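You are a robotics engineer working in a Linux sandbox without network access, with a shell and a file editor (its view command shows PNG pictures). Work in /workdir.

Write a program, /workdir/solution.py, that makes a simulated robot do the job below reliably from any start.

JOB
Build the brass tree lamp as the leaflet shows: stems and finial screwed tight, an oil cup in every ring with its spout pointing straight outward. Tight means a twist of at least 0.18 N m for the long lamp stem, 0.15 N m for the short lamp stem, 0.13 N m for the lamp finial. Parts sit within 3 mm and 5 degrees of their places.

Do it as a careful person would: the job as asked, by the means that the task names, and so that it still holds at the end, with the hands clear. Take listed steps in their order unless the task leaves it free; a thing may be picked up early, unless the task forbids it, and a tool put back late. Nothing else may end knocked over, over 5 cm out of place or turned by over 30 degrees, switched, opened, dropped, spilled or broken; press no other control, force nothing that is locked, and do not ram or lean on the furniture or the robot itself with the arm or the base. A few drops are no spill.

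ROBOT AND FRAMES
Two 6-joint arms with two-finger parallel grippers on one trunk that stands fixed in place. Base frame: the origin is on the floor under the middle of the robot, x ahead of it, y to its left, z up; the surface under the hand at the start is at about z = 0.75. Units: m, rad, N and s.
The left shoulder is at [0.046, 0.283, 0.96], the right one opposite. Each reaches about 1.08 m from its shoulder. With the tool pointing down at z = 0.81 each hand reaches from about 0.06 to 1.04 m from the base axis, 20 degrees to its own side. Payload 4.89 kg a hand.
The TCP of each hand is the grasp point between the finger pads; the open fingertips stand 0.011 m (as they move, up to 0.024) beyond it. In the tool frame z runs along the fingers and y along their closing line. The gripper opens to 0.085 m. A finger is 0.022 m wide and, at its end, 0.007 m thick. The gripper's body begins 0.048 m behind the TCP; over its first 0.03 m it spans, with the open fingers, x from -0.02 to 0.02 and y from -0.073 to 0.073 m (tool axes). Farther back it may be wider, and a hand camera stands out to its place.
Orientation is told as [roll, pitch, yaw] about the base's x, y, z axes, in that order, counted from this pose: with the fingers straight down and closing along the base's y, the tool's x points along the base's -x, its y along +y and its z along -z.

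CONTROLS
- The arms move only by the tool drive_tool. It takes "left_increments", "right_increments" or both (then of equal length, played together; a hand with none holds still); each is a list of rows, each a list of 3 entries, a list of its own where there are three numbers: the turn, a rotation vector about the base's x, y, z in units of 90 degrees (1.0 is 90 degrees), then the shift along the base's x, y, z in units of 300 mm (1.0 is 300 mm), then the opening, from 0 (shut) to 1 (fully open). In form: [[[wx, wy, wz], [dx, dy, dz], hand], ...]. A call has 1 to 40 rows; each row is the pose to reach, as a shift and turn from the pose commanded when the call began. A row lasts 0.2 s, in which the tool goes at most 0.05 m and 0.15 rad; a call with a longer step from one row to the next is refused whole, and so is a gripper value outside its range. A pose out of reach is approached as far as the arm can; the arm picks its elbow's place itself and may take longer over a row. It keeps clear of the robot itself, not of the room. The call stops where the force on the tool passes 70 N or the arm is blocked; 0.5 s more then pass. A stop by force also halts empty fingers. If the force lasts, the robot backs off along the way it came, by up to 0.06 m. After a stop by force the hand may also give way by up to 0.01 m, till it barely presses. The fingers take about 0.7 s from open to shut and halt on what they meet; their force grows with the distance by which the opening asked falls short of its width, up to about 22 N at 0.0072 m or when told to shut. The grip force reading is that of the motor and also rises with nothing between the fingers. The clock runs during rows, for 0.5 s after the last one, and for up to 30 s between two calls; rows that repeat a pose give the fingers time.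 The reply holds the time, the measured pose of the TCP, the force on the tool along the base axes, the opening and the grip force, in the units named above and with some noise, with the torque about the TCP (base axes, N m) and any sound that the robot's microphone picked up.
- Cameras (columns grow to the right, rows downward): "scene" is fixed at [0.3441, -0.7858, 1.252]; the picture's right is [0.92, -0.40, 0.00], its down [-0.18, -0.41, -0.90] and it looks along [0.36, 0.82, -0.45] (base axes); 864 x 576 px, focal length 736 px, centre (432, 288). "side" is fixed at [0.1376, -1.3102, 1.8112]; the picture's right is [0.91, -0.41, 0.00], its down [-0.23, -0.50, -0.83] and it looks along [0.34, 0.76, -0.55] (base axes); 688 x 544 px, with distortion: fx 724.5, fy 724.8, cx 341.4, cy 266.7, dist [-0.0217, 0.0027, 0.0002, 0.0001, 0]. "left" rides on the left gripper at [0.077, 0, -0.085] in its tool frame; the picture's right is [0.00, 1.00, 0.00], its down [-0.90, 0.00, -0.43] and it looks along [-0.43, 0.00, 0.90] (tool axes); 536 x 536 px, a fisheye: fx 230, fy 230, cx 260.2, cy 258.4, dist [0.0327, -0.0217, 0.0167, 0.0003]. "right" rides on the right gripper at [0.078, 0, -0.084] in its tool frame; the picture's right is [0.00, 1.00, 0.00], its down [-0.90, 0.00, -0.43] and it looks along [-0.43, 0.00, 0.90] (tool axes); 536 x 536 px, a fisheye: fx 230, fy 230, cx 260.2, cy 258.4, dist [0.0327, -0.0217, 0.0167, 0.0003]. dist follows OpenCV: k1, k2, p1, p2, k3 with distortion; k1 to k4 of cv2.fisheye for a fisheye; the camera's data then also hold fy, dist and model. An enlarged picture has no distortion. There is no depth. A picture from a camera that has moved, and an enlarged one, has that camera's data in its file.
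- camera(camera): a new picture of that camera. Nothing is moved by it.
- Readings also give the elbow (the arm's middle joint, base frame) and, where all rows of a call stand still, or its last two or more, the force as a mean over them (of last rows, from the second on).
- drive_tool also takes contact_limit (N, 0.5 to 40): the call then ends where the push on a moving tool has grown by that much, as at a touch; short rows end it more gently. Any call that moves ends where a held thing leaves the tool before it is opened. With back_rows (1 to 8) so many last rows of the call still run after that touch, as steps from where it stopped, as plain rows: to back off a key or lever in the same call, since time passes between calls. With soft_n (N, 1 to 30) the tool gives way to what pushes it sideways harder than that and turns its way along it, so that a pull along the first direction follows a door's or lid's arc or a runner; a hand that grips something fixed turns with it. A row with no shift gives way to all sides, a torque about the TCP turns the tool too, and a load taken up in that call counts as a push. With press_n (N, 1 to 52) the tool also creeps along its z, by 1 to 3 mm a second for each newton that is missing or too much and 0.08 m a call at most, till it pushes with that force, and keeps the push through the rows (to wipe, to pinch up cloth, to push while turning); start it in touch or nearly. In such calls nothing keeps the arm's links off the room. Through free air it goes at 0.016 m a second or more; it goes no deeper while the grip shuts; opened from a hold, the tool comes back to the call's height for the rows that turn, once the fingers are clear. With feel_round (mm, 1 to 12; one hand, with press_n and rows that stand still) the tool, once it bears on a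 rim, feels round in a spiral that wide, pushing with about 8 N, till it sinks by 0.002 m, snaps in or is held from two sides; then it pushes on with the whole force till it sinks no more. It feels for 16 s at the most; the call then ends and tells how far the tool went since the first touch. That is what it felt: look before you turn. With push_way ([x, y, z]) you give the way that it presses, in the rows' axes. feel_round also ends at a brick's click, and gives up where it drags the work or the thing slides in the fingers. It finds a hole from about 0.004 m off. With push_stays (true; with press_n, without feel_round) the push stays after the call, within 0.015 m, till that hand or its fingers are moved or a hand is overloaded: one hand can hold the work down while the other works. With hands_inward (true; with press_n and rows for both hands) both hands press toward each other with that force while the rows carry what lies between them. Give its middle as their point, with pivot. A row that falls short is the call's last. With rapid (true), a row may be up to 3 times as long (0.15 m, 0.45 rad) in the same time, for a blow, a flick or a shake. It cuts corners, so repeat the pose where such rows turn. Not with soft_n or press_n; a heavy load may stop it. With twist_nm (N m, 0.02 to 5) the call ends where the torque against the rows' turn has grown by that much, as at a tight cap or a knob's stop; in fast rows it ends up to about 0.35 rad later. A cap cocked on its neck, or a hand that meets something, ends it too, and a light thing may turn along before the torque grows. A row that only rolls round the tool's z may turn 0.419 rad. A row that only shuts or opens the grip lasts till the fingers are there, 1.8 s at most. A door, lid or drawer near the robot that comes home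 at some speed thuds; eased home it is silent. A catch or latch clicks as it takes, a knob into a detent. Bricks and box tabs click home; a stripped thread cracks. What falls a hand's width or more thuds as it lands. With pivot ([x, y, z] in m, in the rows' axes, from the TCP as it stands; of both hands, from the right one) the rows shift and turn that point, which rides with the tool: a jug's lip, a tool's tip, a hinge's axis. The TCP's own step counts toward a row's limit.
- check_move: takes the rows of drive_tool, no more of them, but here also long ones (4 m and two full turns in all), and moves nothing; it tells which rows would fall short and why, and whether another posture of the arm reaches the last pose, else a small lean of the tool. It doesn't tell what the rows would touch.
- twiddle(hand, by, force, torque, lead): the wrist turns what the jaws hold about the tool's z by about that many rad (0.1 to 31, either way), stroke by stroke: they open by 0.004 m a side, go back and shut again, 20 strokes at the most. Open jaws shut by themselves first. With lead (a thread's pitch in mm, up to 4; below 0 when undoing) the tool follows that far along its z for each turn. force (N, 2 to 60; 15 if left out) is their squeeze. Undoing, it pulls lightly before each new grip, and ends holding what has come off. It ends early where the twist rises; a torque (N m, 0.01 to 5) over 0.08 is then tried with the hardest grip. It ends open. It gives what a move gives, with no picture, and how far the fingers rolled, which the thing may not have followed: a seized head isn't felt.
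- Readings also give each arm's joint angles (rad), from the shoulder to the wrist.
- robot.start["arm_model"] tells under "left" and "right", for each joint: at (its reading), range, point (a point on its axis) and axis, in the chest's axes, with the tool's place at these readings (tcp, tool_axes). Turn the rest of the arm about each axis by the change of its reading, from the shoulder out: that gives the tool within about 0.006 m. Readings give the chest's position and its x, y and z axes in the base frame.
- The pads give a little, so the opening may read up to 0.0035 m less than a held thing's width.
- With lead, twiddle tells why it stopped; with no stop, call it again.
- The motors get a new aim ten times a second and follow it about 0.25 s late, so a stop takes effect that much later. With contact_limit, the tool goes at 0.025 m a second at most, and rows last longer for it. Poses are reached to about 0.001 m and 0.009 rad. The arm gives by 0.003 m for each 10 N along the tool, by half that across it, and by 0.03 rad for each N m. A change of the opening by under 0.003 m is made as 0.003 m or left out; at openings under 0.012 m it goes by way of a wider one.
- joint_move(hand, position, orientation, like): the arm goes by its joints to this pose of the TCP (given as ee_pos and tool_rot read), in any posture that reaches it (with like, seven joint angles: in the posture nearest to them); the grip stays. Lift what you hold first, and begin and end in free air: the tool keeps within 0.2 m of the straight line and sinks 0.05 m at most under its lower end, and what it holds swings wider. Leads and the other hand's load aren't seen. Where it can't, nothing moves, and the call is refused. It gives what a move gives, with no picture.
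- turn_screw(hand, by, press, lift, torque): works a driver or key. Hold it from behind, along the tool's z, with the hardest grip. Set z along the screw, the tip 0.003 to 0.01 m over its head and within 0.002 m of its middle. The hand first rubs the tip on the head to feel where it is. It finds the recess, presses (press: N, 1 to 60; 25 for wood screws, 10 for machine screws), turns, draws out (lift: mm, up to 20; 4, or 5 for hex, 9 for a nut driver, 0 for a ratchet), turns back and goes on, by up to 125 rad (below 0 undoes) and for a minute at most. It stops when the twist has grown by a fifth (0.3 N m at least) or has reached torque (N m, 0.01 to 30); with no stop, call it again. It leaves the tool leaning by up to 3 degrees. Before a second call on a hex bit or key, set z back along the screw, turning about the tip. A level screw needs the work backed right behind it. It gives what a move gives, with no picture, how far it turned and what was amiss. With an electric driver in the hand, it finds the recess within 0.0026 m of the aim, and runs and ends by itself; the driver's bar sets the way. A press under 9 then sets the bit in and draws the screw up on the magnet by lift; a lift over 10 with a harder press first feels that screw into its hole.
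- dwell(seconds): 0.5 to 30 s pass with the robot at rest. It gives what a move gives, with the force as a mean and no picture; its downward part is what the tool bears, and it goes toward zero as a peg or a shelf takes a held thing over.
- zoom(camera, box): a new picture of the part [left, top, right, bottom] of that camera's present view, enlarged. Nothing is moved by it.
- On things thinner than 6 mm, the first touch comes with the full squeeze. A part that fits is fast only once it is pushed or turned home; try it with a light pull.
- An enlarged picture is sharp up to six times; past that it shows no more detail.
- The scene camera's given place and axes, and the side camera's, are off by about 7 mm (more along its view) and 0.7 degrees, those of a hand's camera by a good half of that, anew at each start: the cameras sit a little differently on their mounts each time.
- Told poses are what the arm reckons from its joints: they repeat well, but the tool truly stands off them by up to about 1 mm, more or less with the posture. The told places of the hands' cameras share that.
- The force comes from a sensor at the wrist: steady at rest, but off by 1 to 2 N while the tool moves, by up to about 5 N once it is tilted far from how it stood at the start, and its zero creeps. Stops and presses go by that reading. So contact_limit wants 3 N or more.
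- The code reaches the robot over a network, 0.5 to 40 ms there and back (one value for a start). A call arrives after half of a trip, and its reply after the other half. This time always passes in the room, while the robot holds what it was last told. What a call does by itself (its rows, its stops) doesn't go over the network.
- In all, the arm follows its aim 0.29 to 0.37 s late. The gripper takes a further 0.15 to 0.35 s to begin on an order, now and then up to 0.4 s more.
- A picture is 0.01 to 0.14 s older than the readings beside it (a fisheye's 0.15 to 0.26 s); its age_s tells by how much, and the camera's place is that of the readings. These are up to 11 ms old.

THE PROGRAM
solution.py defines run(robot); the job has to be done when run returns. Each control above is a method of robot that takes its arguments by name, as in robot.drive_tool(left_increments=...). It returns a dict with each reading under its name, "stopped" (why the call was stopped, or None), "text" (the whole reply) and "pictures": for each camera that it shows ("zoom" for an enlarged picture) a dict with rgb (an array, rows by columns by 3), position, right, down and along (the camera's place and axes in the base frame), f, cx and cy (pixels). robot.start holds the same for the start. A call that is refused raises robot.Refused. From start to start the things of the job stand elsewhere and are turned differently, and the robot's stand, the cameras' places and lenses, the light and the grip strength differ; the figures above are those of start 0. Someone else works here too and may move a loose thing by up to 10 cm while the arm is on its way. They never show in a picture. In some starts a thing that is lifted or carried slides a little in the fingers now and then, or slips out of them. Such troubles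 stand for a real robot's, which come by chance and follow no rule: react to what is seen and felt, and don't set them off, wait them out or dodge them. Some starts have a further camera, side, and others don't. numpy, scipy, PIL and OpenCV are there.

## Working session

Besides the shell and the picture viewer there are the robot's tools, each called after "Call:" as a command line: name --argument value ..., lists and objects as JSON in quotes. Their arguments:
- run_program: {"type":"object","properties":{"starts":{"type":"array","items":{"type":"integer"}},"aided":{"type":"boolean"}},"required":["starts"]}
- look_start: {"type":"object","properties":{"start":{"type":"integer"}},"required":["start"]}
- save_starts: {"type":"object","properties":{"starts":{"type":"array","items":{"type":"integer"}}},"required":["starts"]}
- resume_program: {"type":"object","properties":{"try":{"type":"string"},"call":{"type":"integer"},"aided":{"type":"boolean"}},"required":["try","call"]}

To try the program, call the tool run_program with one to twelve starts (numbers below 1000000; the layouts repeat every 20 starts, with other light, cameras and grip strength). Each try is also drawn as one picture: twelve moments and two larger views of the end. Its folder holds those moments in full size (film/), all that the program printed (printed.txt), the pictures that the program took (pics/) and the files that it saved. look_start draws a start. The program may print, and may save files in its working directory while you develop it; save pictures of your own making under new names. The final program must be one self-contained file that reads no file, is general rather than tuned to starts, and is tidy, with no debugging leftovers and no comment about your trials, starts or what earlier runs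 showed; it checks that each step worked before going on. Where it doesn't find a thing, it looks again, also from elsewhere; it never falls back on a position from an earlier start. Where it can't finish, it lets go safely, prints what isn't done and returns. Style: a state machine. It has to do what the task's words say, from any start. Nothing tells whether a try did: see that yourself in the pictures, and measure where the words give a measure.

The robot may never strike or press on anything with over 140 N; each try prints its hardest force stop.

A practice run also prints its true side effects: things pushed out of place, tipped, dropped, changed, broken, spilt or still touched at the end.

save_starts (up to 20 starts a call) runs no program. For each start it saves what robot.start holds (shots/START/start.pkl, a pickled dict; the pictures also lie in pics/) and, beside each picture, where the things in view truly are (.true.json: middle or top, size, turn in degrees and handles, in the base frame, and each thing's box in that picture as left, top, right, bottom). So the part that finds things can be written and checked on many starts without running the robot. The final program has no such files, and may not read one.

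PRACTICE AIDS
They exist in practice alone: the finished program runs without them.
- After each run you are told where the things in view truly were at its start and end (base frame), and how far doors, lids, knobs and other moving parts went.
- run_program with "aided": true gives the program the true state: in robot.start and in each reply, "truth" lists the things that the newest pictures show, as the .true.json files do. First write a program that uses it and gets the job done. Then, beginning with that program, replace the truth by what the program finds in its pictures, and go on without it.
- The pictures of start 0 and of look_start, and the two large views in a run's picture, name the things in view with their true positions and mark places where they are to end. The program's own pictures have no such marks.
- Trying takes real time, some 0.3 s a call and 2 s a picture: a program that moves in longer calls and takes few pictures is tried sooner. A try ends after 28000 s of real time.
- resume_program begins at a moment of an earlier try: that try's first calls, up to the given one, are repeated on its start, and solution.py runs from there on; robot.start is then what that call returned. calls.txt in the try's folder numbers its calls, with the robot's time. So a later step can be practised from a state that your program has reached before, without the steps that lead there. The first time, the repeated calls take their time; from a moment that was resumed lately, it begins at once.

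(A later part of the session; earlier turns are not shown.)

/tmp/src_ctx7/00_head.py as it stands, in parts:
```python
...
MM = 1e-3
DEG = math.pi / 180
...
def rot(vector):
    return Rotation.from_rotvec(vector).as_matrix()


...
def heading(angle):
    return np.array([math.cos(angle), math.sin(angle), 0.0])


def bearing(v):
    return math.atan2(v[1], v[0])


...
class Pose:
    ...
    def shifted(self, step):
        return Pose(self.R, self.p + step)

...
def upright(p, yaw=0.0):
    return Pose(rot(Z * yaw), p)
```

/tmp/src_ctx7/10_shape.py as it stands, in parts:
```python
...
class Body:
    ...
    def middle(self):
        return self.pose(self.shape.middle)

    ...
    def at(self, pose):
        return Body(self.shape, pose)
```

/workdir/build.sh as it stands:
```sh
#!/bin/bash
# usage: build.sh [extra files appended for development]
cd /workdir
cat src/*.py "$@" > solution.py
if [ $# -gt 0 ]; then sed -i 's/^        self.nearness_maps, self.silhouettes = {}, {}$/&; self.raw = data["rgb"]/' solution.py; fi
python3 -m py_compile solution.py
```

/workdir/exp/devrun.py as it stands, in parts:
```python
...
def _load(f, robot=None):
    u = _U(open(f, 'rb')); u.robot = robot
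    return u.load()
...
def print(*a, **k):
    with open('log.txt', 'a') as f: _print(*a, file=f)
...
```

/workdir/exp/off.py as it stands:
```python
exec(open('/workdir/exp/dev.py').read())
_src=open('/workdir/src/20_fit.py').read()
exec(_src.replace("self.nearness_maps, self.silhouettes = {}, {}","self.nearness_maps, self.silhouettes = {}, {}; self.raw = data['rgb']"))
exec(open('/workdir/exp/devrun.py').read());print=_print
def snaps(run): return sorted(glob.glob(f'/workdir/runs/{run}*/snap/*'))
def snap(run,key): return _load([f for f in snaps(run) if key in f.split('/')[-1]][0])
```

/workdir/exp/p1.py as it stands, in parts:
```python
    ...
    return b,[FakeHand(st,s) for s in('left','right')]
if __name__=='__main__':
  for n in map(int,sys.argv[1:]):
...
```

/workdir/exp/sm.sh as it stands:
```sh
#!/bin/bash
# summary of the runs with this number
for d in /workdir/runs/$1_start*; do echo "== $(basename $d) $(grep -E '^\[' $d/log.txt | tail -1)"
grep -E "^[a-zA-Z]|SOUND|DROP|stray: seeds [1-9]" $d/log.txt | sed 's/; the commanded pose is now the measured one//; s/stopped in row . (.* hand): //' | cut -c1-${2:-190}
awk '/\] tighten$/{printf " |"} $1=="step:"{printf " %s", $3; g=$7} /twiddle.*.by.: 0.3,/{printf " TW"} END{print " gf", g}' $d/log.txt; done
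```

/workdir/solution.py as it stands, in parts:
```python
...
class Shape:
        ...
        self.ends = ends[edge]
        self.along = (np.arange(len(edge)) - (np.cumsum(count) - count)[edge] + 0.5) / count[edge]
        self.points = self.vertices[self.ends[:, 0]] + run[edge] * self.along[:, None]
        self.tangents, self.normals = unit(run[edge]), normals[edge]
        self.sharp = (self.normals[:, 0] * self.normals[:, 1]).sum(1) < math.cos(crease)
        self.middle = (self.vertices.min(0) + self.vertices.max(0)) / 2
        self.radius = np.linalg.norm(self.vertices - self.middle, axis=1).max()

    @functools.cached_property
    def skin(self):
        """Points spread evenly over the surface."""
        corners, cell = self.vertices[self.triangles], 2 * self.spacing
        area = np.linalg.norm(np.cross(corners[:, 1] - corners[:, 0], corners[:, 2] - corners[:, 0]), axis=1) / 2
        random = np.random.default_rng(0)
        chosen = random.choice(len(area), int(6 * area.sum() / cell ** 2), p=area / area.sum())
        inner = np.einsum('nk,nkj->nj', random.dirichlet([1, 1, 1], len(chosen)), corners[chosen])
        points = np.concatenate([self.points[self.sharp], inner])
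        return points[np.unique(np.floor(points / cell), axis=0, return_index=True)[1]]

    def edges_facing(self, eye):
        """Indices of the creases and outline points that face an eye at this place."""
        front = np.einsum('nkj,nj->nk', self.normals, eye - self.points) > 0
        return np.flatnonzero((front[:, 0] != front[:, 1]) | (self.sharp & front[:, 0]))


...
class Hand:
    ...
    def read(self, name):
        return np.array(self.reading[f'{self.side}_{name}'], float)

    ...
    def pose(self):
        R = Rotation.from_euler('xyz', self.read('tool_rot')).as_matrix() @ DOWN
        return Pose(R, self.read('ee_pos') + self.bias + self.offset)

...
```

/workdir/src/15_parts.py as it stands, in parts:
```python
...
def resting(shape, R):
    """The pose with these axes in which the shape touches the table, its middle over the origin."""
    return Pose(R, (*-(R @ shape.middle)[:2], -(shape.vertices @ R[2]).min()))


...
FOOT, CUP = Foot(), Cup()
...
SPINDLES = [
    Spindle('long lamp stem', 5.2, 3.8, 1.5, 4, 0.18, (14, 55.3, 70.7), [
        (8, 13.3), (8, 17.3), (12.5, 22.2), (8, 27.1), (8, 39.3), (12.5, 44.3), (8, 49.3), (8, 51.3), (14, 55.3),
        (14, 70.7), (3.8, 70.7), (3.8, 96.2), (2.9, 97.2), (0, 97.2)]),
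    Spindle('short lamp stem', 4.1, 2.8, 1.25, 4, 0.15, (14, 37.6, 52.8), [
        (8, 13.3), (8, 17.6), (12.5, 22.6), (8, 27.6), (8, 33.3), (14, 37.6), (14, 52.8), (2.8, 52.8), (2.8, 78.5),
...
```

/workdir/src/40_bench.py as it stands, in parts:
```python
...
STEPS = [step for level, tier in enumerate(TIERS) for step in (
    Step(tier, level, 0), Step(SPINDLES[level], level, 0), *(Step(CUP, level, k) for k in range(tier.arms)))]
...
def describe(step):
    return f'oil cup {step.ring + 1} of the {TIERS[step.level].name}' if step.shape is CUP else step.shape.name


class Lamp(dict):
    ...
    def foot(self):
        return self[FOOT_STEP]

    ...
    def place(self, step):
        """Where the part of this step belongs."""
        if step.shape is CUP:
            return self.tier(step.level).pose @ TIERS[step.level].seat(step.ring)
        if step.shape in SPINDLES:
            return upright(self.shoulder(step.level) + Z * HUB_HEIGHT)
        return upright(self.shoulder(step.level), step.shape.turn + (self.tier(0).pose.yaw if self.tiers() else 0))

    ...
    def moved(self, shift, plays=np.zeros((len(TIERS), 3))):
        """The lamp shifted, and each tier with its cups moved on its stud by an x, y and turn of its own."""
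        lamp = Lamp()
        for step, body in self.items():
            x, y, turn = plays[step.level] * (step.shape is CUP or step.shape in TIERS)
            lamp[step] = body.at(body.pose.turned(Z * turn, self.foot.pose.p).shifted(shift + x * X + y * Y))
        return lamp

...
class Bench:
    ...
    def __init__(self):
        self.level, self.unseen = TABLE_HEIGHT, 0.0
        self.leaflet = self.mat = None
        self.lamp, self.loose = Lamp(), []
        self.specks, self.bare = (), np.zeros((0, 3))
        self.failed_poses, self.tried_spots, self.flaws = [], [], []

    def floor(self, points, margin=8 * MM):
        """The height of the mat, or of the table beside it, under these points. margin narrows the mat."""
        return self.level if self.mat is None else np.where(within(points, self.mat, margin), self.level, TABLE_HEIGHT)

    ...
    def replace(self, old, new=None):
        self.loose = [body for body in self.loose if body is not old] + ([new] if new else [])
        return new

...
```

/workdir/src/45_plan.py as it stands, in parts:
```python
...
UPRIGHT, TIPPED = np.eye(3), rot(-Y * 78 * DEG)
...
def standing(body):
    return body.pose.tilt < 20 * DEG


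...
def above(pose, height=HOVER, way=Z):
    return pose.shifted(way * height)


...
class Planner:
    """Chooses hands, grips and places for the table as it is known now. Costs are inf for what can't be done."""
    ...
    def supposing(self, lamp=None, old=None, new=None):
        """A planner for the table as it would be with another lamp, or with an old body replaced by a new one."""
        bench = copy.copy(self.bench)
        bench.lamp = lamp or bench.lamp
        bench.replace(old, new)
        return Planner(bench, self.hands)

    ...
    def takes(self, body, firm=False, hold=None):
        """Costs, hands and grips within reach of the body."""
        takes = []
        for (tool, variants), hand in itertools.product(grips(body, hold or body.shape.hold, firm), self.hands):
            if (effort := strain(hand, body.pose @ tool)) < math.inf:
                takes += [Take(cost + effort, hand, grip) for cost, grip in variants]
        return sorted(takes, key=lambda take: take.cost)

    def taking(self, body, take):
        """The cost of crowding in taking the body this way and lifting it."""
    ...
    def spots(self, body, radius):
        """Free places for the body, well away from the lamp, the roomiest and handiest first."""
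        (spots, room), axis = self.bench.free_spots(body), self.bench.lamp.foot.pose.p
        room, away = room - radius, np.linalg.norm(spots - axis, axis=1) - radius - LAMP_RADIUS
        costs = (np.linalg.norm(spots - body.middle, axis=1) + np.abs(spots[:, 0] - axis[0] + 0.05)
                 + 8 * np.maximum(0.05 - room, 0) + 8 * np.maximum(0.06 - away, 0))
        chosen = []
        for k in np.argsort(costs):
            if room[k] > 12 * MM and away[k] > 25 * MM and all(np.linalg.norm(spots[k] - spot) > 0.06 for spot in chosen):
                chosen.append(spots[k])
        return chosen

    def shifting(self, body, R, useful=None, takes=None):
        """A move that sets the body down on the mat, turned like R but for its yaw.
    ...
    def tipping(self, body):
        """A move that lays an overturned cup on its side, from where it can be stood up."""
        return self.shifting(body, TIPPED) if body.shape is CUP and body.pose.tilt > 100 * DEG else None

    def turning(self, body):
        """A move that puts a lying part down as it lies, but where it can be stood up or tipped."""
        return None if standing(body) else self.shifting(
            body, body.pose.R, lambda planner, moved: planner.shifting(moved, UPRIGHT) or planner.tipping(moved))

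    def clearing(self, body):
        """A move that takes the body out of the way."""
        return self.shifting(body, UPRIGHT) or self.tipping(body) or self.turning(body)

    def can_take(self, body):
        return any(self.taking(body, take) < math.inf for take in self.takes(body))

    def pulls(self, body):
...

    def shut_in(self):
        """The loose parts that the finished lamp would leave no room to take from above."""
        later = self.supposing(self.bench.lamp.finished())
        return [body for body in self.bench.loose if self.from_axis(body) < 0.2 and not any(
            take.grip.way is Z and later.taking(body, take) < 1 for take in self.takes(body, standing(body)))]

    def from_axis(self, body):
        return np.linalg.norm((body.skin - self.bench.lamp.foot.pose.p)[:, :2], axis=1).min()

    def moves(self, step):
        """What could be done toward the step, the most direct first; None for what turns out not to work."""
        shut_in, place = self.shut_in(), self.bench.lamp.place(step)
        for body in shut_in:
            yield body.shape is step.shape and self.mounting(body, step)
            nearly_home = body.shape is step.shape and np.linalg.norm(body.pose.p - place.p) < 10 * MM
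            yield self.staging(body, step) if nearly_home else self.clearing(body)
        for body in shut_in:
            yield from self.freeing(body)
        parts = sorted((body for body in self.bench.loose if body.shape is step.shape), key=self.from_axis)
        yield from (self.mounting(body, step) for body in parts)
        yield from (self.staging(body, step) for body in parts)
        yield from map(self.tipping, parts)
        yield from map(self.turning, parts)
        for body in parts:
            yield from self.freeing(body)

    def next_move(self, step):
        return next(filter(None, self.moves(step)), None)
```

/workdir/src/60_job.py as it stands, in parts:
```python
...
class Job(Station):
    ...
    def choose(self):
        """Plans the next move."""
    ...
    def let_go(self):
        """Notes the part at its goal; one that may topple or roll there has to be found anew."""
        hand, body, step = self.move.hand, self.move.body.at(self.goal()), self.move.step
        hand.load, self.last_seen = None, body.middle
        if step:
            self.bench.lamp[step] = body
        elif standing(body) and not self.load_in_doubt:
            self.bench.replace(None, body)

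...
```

View /workdir/v/z.png

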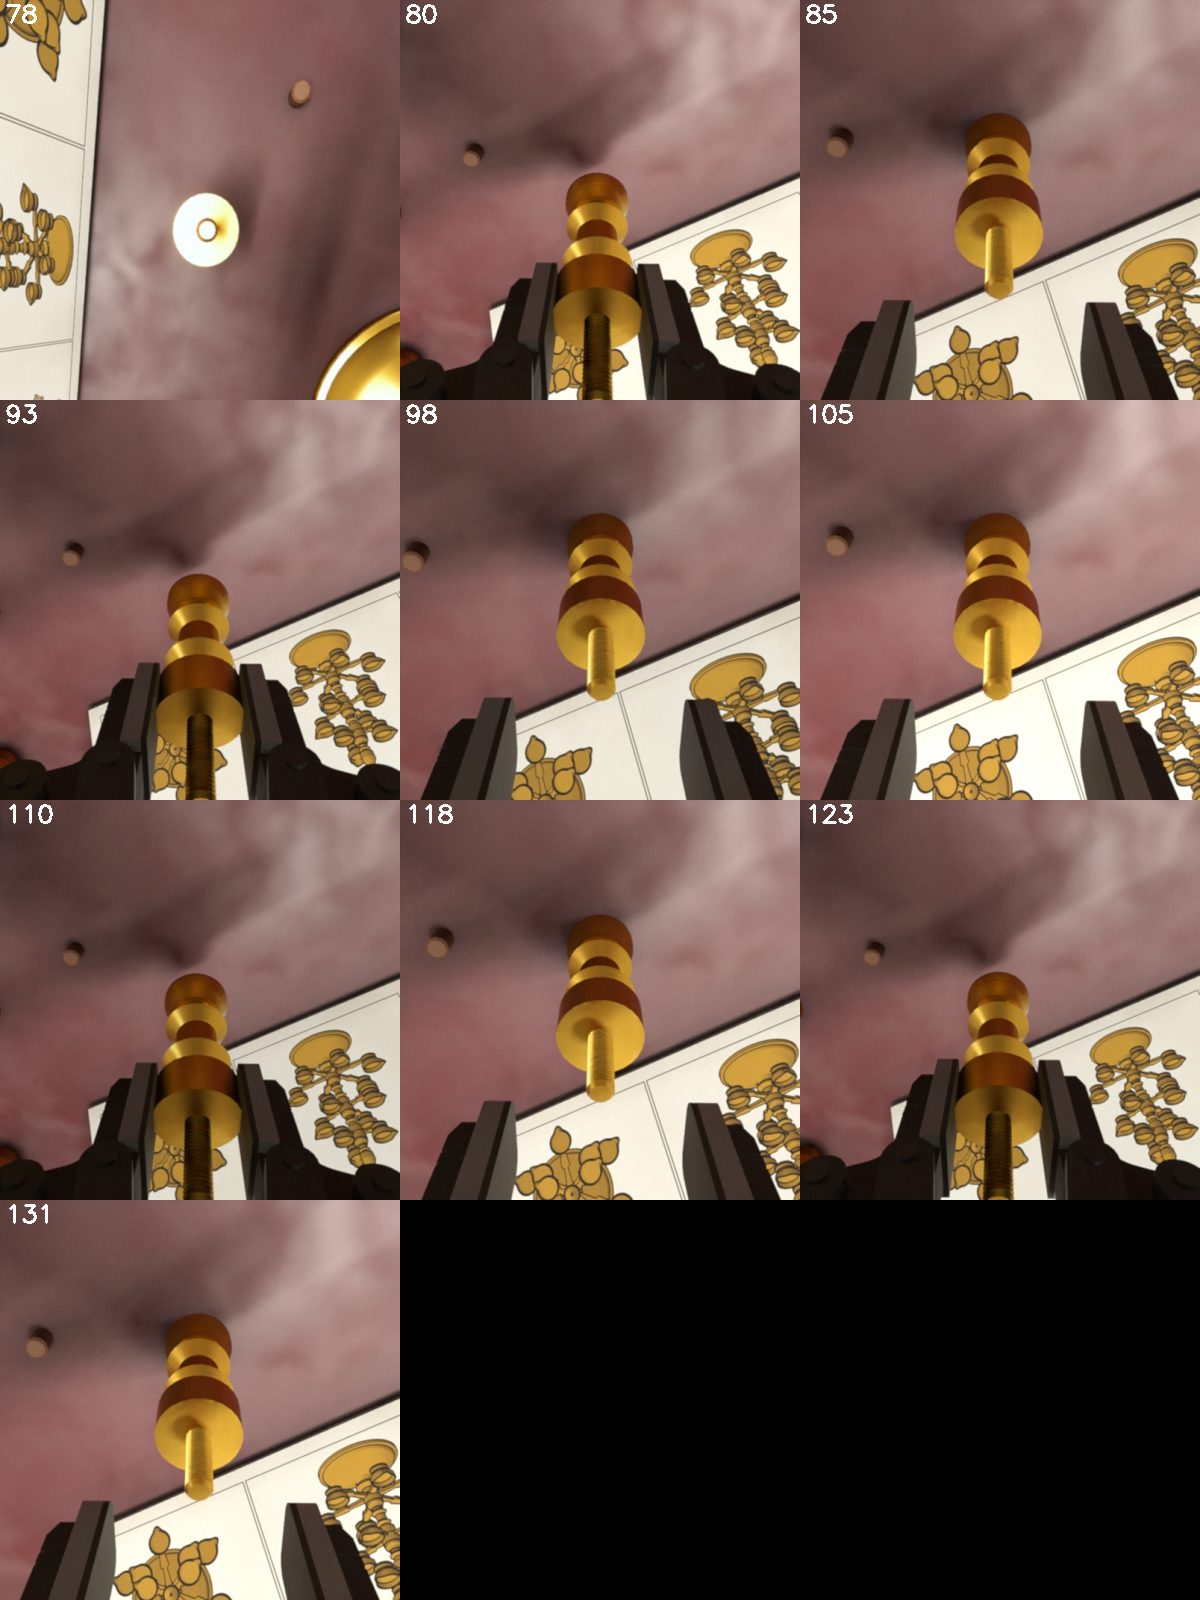

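```bash
cd /workdir && python - <<'E'
p='src/45_plan.py'
s=open(p).read()
def rep(a,b):
    global s
    assert s.count(a)==1,a
    s=s.replace(a,b)
rep('''        """Free places for the body, well away from the lamp, the roomiest and handiest first."""
''','''        """Free places for the body, well away from the lamp: the roomiest and handiest first, those just used last."""
''')
rep('''                 + 8 * np.maximum(0.05 - room, 0) + 8 * np.maximum(0.06 - away, 0))
''','''                 + 8 * np.maximum(0.05 - room, 0) + 8 * np.maximum(0.06 - away, 0)
                 + 0.3 * sum(np.linalg.norm(spots - used, axis=1) < 0.05 for used in self.bench.used_spots))
''')
rep('''        """A move that takes the body out of the way."""
        return self.shifting(body, UPRIGHT) or self.tipping(body) or self.turning(body)
''','''        """A move that takes the body out of the way."""
        def clear(planner, moved):
            return np.linalg.norm(moved.middle - body.middle) > 0.03 and not planner.shut_in(moved)

        return self.shifting(body, UPRIGHT, clear) or self.tipping(body) or self.turning(body)
''')
rep('''    def shut_in(self):
        """The loose parts that the finished lamp would leave no room to take from above."""
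        later = self.supposing(self.bench.lamp.finished())
        return [body for body in self.bench.loose if self.from_axis(body) < 0.2 and not any(
            take.grip.way is Z and later.taking(body, take) < 1 for take in self.takes(body, standing(body)))]
''','''    @functools.cached_property
    def finished(self):
        return self.supposing(self.bench.lamp.finished())

    def shut_in(self, body):
        """Whether the finished lamp would leave no room to take this loose part from above."""
        return self.from_axis(body) < 0.2 and not any(
            take.grip.way is Z and self.finished.taking(body, take) < 1 for take in self.takes(body, standing(body)))
''')
rep('''        shut_in, place = self.shut_in(), self.bench.lamp.place(step)
''','''        shut_in, place = list(filter(self.shut_in, self.bench.loose)), self.bench.lamp.place(step)
''')
open(p,'w').write(s)
p='src/40_bench.py'
s=open(p).read()
rep('''        self.failed_poses, self.tried_spots, self.flaws = [], [], []
''','''        self.failed_poses, self.tried_spots, self.used_spots, self.flaws = [], [], [], []
''')
open(p,'w').write(s)
p='src/60_job.py'
s=open(p).read()
rep('''        hand.load, self.last_seen = None, body.middle
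        if step:
''','''        hand.load, self.last_seen = None, body.middle
        self.bench.used_spots = [] if step else [*self.bench.used_spots, body.pose.p]
        if step:
''')
open(p,'w').write(s)
E
./build.sh exp/devrun.py; python -m py_compile solution.py; sed -i 's/^pics=sorted(glob.glob(run+.\/pics\/\*_zoom.png.))/pics=sorted(glob.glob(run+"\/pics\/*_zoom.png"),key=lambda p:int(p.split("\/")[-1].split("_")[0]))/' exp/zp.py; grep -n "^pics" exp/zp.py
```

```text
4:pics=sorted(glob.glob(run+"/pics/*_zoom.png"),key=lambda p:int(p.split("/")[-1].split("_")[0]))
```

Call:
run_program --starts '[7042]'

```text
start 7042: the program ran to its end; ended at 1618 s after 458 calls; force stops 0; side effects: none; picture: runs/040_start7042/film.png
truly, at the start (base frame, m): lamp foot middle [0.72, 0.1, 0.81], turned -90.0 degrees; oil cup middle [0.625, -0.059, 0.772], turned -90.0 degrees; oil cup middle [0.625, -0.134, 0.772], turned -90.0 degrees; oil cup middle [0.625, -0.209, 0.772], turned -90.0 degrees; large lamp tier middle [0.7, 0.405, 0.767], turned 0.0 degrees; oil cup middle [0.699, -0.059, 0.772], turned -90.0 degrees; oil cup middle [0.699, -0.134, 0.772], turned -90.0 degrees; medium lamp tier middle [0.86, 0.265, 0.767], turned -70.0 degrees; oil cup middle [0.625, -0.284, 0.772], turned -90.0 degrees; oil cup middle [0.699, -0.209, 0.772], turned -90.0 degrees; oil cup middle [0.699, -0.284, 0.772], turned -90.0 degrees; oil cup middle [0.773, -0.059, 0.772], turned -90.0 degrees; small lamp tier middle [0.891, 0.448, 0.767], turned -75.0 degrees; oil cup middle [0.773, -0.134, 0.772], turned -90.0 degrees; oil cup middle [0.773, -0.209, 0.772], turned -90.0 degrees; oil cup middle [0.773, -0.284, 0.772], turned -90.0 degrees
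truly, at the end (base frame, m): lamp foot middle [0.72, 0.1, 0.81], turned -90.0 degrees; oil cup middle [0.674, 0.179, 0.85], turned 120.0 degrees; oil cup middle [0.767, 0.02, 0.85], turned -60.0 degrees; oil cup middle [0.672, 0.052, 0.936], turned -135.0 degrees; large lamp tier middle [0.721, 0.099, 0.842], turned -30.0 degrees; oil cup middle [0.812, 0.1, 0.85], turned 0.0 degrees; oil cup middle [0.628, 0.099, 0.85], turned -179.0 degrees; medium lamp tier middle [0.721, 0.1, 0.928], turned -90.0 degrees; oil cup middle [0.696, 0.144, 1.004], turned 120.0 degrees; oil cup middle [0.768, 0.149, 0.936], turned 45.0 degrees; oil cup middle [0.769, 0.052, 0.936], turned -45.0 degrees; oil cup middle [0.766, 0.179, 0.85], turned 60.0 degrees; small lamp tier middle [0.733, 0.1, 0.996], turned -90.0 degrees; oil cup middle [0.674, 0.019, 0.85], turned -120.0 degrees; oil cup middle [0.672, 0.149, 0.936], turned 135.0 degrees; oil cup middle [0.771, 0.101, 1.004], turned 0.0 degrees
```

```bash
cd /workdir && exp/sm.sh 040 && grep -E "\] approach" runs/040_start7042/log.txt | cut -c1-170
```

```text
== 040_start7042 [454 t=1583 cpu=202] finish
The lamp is built.
 | TW | TW | TW gf 
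[58 t=141 cpu=60] approach l long lamp stem [0.857 0.04  0.773] -> [0.626 0.266 0.759] tilt 90->0 lean 45 w 28
[72 t=211 cpu=62] approach l large lamp tier [0.7   0.405 0.767] -> large lamp tier tilt 0->0 lean 0 w 30
[86 t=246 cpu=65] approach l long lamp stem [0.626 0.266 0.807] -> long lamp stem tilt 0->0 lean 0 w 28
[122 t=432 cpu=71] approach l oil cup [ 0.698 -0.059  0.771] -> oil cup 1 of the large lamp tier tilt 0->0 lean 0 w 41
[137 t=476 cpu=76] approach l oil cup [ 0.774 -0.059  0.771] -> oil cup 2 of the large lamp tier tilt 0->0 lean 0 w 41
[153 t=526 cpu=81] approach l oil cup [ 0.624 -0.059  0.771] -> oil cup 3 of the large lamp tier tilt 0->0 lean 0 w 41
[168 t=569 cpu=86] approach r oil cup [ 0.698 -0.134  0.771] -> oil cup 4 of the large lamp tier tilt 0->0 lean 0 w 41
[183 t=607 cpu=89] approach r oil cup [ 0.772 -0.133  0.771] -> oil cup 5 of the large lamp tier tilt 0->0 lean 0 w 41
[197 t=639 cpu=91] approach r oil cup [ 0.624 -0.134  0.771] -> oil cup 6 of the large lamp tier tilt 0->0 lean 0 w 41
[211 t=670 cpu=94] approach l medium lamp tier [0.86  0.265 0.767] -> medium lamp tier tilt 0->0 lean 0 w 30
[226 t=713 cpu=99] approach r short lamp stem [ 0.85  -0.125  0.798] -> short lamp stem tilt 0->0 lean 0 w 28
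[267 t=916 cpu=105] approach l oil cup [ 0.698 -0.209  0.771] -> oil cup 1 of the medium lamp tier tilt 0->0 lean 0 w 41
[282 t=963 cpu=110] approach r oil cup [ 0.773 -0.209  0.771] -> oil cup 2 of the medium lamp tier tilt 0->0 lean 0 w 41
[295 t=1004 cpu=115] approach r oil cup [ 0.624 -0.209  0.771] -> oil cup 3 of the medium lamp tier tilt 0->0 lean 0 w 41
[307 t=1036 cpu=119] approach r oil cup [ 0.698 -0.284  0.771] -> oil cup 4 of the medium lamp tier tilt 0->0 lean 0 w 41
[321 t=1072 cpu=122] approach l small lamp tier [0.891 0.448 0.767] -> small lamp tier tilt 0->0 lean 0 w 30
[336 t=1115 cpu=128] approach r lamp finial [ 0.85  -0.199  0.795] -> [ 0.676 -0.204  0.759] tilt 0->0 lean 0 w 26
[349 t=1150 cpu=129] approach l lamp finial [ 0.676 -0.204  0.795] -> lamp finial tilt 0->0 lean 0 w 26
[396 t=1412 cpu=137] approach r oil cup [ 0.772 -0.284  0.771] -> oil cup 1 of the small lamp tier tilt 0->0 lean 15 w 41
[411 t=1456 cpu=142] approach l oil cup [ 0.624 -0.284  0.771] -> oil cup 2 of the small lamp tier tilt 0->0 lean 0 w 41
[426 t=1504 cpu=148] approach r oil cup [ 0.959 -0.211  0.771] -> oil cup 3 of the small lamp tier tilt 0->0 lean 15 w 41
```

```bash
cd /workdir && wc -l exp/r?.py && cat exp/r5.py exp/r6.py | cut -c1-200 | head -80; cat exp/dev.py | head -30
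```

```text
  27 exp/r1.py
  14 exp/r2.py
  11 exp/r3.py
  12 exp/r4.py
  16 exp/r5.py
   8 exp/r6.py
  10 exp/r7.py
  23 exp/r8.py
  22 exp/r9.py
 143 total
exec(open('/workdir/exp/off.py').read())
for key in ('0379_grasp', '0391_grasp', '0496_grasp'):
    job, name, n = snap('037_start5133', key)
    hand, body, grip = job.move[:3]
    tool = body.pose @ grip.tool
    print(key, 'body', body.pose.p, body.pose.axis, 'tool', tool.p, tool.axis, tool.R[:,1], 'way', grip.way, 'roll', hand.arm.roll(tool), 'slack', hand.arm.slack(tool), 'failed', len(job.bench.failed_
    print('  joints', hand.reading['left_joint angles'], 'elbow', hand.reading['left_elbow'], 'force', hand.read('contact_force'))
    room = Room(job.bench, hand.arm, grip.opening, without=body)
    for h in (55, 45, 40, 30, 20, 10, 0):
        p = above(tool, h * MM, grip.way)
        print('   ', h, 'gap %.4f boxes %.4f' % (room.gap(p), room.near(p, room.boxes)), [(round(segment_distance(room.coarse, a, b) - r, 3)) for a, b, r in hand.arm.links(p)])
print(job.bench.leaflet.pose.p, job.bench.leaflet.pose.yaw/DEG, job.bench.lamp.foot.pose.p)
P = Planner(job.bench, job.hands)
for t in P.takes(body):
    c = P.taking(body, t)
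    if c < math.inf: print(t.hand.side, round(t.cost, 2), round(c, 2), 'slant', round(slant(UPRIGHT @ t.grip.tool.R), 2), (body.pose @ t.grip.tool).axis, t.grip.way, round(t.grip.opening / MM))
exec(open('/workdir/exp/off.py').read())
for d in sorted(glob.glob('/workdir/runs/0[23]*')):
    fs = sorted(glob.glob(d + '/snap/*survey.pkl')); cs = sorted(glob.glob(d + '/snap/*choose.pkl'))
    if fs and cs:
        try:
            a = _load(fs[0])[0].bench; b = _load(cs[0])[0].bench
        except Exception as e: print(d, 'old'); continue
        print(d[14:], int(d.split('start')[1]) % 20, a.leaflet.pose.p, round(a.leaflet.pose.yaw / DEG, 1), b.leaflet.pose.p, round(b.leaflet.pose.yaw / DEG, 1), b.mat.ravel())
import glob,pickle,sys,time
sys.path.insert(0,'/workdir/exp')
import rect
for _f in sorted(glob.glob('/workdir/src/*.py')):
    exec(compile(open(_f).read(),_f,'exec'))
NOM=Pose(np.array([[0,1,0],[-0.90286,0,-0.42993],[-0.42993,0,0.90286]]).T,[0.0769,0,-0.0843])
def oldpic(e,mount=NOM,ee=False):
    p=e['pic'];C=Rotation.from_matrix(np.stack([p['right'],p['down'],p['along']],1)).as_matrix()
    tool=Pose(C,p['position'])@NOM.inv()
    if ee: tool=Pose(tool.R,e['p'])
    P=Picture(p,tool,mount,np.full(3,255.));P.raw=p['rgb'];return P
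def overlay(P,bodies,others=(),s=1,crop=None,txt=''):
    im=cv2.resize(np.clip(P.raw,0,255).astype(np.uint8),None,fx=s,fy=s,interpolation=cv2.INTER_CUBIC)
    for k,b in enumerate(bodies):
        idx=P.visible_edges(b,list(bodies[:k])+list(bodies[k+1:])+list(others),most=3000)
        if not len(idx): continue
        px,n=P.edge_pixels(b,idx);st,w=P.find_edges(px,n,3.)
        lim=max(1.2,0.25*MM*P.pixels_per_metre(b.middle))
        for q,a,c in zip(px,st,w):
            cv2.circle(im,tuple(np.round(((q+.5)*s-.5)*16).astype(int)),14,(0,160,0) if c>0 and abs(a)<lim else (0,60,255),-1,cv2.LINE_AA,4)
    if txt: cv2.putText(im,txt,(4,14),0,.5,(0,255,255),1)
    return im
def aspic(P):
    C=P.camera
    return dict(position=C.p,right=C.R[:,0],down=C.R[:,1],along=C.R[:,2],f=P.f,cx=P.centre[0]+.5,cy=P.centre[1]+.5,rgb=P.raw)
def morph(shape,lofts):
    import copy
    s=copy.copy(shape);V=np.concatenate([l.reshape(-1,3) for l in lofts]);s.vertices=V
    s.points=V[s.ends[:,0]]*(1-s.along[:,None])+V[s.ends[:,1]]*s.along[:,None];return s
np.set_printoptions(precision=3,suppress=True,linewidth=160)
```

```bash
cd /workdir && cat > exp/mc.py <<'E'
exec(open('/workdir/exp/off.py').read())
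FILES = [sorted(glob.glob(d + '/snap/*choose.pkl'))[0] for d in sorted(glob.glob('/workdir/runs/03[678]*')) if '5133' not in d]
def attitude(shape, rng, dropped):
    yaw = rot(Z * rng.uniform(0, 2 * math.pi))
    if shape in SPINDLES: return yaw @ (shape.rests[1].pose.R if rng.random() < (0.9 if dropped else 0.6) else np.eye(3))
    if shape is CUP and dropped: return yaw @ [np.eye(3), rot(X * 56 * DEG), rot(X * math.pi)][rng.choice(3, p=[.45, .35, .2])]
    return yaw
def setup(seed):
    rng = np.random.default_rng(seed)
    f = FILES[rng.integers(len(FILES))]
    job = _load(f)[0]; b = job.bench; b.used_spots = []; b.failed_poses = []
    P = lambda: Planner(b, job.hands)
    def ff(step, keep=None):
        parts = sorted((x for x in b.loose if x.shape is step.shape and x is not keep), key=P().from_axis)
        if not parts: return False
        b.replace(parts[0]); b.lamp[step] = parts[0].at(b.lamp.place(step)); return True
    w = np.array([1 if s.shape is CUP else 2.5 for s in STEPS]); k = rng.choice(len(STEPS), p=w / w.sum())
    early = rng.random() < 0.25
    for s in STEPS[:0 if early else k]: ff(s)
    step = STEPS[k]
    body = sorted((x for x in b.loose if x.shape is step.shape), key=P().from_axis)[0]
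    dropped = not early and rng.random() < 0.6
    cloud = b.cloud(body)
    for _ in range(500):
        p = body.middle + (rng.random() ** 2 * (b.lamp.foot.pose.p - body.middle) if dropped else 0) + rng.uniform(0.02, 0.1) * heading(rng.uniform(0, 7))
        p[2] = b.floor(p, 0)
        new = body.at(upright(p) @ resting(body.shape, attitude(body.shape, rng, dropped)))
        if cloud.query(new.skin)[0].min() > 1.5 * MM and p[0] < b.leaflet.pose.p[0] + 0.05 * (abs(p[1] - b.leaflet.pose.p[1]) > 0.24): break
    b.replace(body, new)
    return job, new, ff, f.split('/')[3][9:] + f' {"early" if early else "drop" if dropped else "moved"} k{k} {body.shape.name} {(new.middle - b.lamp.foot.pose.p)[:2].round(3)} tilt {new.pose.tilt / DEG:.0f}', rng
def episode(seed, verbose=False):
    job, odd, ff, txt, rng = setup(seed); b = job.bench; t0 = time.process_time(); first = True; log = []
    for step in STEPS:
        if step in b.lamp: continue
        if not first and ff(step, odd): continue
        first = False
        for n in range(9):
            m = Planner(b, job.hands).next_move(step)
            if not m: return job, f'DEAD {txt} at {describe(step)} {log}'
            if verbose: print(describe(step), m.hand.side, m.body.shape.name, m.body.middle, '->', m.goal.p, bool(m.step), m.dragged, round(m.goal.tilt / DEG))
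            if m.step:
                b.replace(m.body); b.lamp[step] = m.body.at(m.goal); b.used_spots = []; break
            goal = m.goal.shifted(rng.normal(0, 0.0005, 3) * [1, 1, 0])
            if not m.dragged and m.body.shape is CUP and 60 * DEG < goal.tilt < 100 * DEG:
                R = rot(Z * bearing(goal.axis)) @ rot(Y * 56 * DEG) @ rot(Z * 2.0); goal = upright(np.array([*m.body.at(goal).middle[:2], b.level])) @ resting(CUP, R)
            new = b.replace(m.body, m.body.at(goal)); b.used_spots.append(m.goal.p)
            log.append(('drag ' if m.dragged else '') + m.body.shape.name.split()[-1] + '%.0f' % (goal.tilt / DEG))
            if m.body is odd: odd = new
        else: return job, f'LOOP {txt} at {describe(step)} {log}'
    return job, f'ok {txt} {log} {time.process_time() - t0:.0f}s'
if __name__ == '__main__' and len(sys.argv) > 2:
    for seed in range(int(sys.argv[1]), int(sys.argv[2])):
        try: print(seed, episode(seed, len(sys.argv) > 3)[1], flush=True)
        except Exception as e: print(seed, 'CRASH', repr(e), traceback.format_exc()[-600:], flush=True)
E
export OMP_NUM_THREADS=1 OPENBLAS_NUM_THREADS=1; (timeout 400 python exp/mc.py 0 1000 > /tmp/mc0.txt 2>&1 & timeout 400 python exp/mc.py 1000 2000 > /tmp/mc1.txt 2>&1; wait); cat /tmp/mc0.txt /tmp/mc1.txt | awk '{print $2}' | sort | uniq -c; grep -hv " ok " /tmp/mc0.txt /tmp/mc1.txt | cut -c1-220; head -12 /tmp/mc0.txt
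```

```text
    174 ok
0 ok 6092 early k4 oil cup [-0.004 -0.171] tilt 0 [] 1s
1 ok 5042 early k17 oil cup [-0.076 -0.081] tilt 0 ['cup0'] 10s
2 ok 6092 drop k5 oil cup [ 0.045 -0.16 ] tilt 0 [] 0s
3 ok 6069 drop k3 oil cup [-0.119 -0.188] tilt 56 ['cup0'] 2s
4 ok 6033 drop k9 short lamp stem [ 0.139 -0.248] tilt 90 ['stem0'] 3s
5 ok 6013 drop k15 lamp finial [0.105 0.053] tilt 92 ['finial92', 'finial0'] 32s
6 ok 5042 drop k6 oil cup [ 0.075 -0.238] tilt 180 ['cup180', 'cup56', 'cup0'] 9s
7 ok 6135 drop k16 oil cup [ 0.025 -0.259] tilt 0 [] 0s
8 ok 6033 moved k18 oil cup [-0.228 -0.335] tilt 0 [] 0s
9 ok 5021 moved k5 oil cup [-0.051 -0.161] tilt 0 [] 0s
10 ok 6047 drop k2 oil cup [-0.012 -0.148] tilt 0 [] 1s
11 ok 4063 drop k9 short lamp stem [ 0.21  -0.175] tilt 0 ['stem0'] 3s
```

```bash
cd /workdir && cat /tmp/mc0.txt /tmp/mc1.txt | awk -F"'" '{print (NF-1)/2}' | sort -n | uniq -c; cat /tmp/mc0.txt /tmp/mc1.txt | awk -F"'" 'NF>7' | cut -c1-200; cat /tmp/mc0.txt /tmp/mc1.txt | awk '{t=$NF; sub("s","",t); if (t+0>25) print}' | cut -c1-200; ./build.sh; python -m py_compile solution.py; cp solution.py /tmp/clean_041.py; free -m | head -2
export OMP_NUM_THREADS=1 OPENBLAS_NUM_THREADS=1; nohup bash -c 'for k in $(seq 2000 20 3000); do nice -n 19 python exp/mc.py $k $((k+20)); done' > /tmp/mc2.txt 2>&1 &
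sleep 45; ps -eo rss,cmd | grep "mc.py" | head -3
```

```text
    102 0
     54 1
     13 2
      5 3
5 ok 6013 drop k15 lamp finial [0.105 0.053] tilt 92 ['finial92', 'finial0'] 32s
1025 ok 6033 early k11 oil cup [-0.01  -0.106] tilt 0 ['stem90', 'cup0'] 39s
1046 ok 4010 drop k15 lamp finial [ 0.006 -0.108] tilt 92 ['finial92', 'finial0'] 26s
1055 ok 5042 drop k1 long lamp stem [ 0.126 -0.012] tilt 90 ['drag stem90', 'stem90', 'stem0'] 27s
1065 ok 6135 moved k2 oil cup [-0.035 -0.076] tilt 0 ['cup0'] 30s
               total        used        free      shared  buff/cache   available
Mem:            3984         383        3384          13         484        3601
 4216 bash -c for k in $(seq 2000 20 3000); do nice -n 19 python exp/mc.py $k $((k+20)); done
 2660 grep mc.py
```

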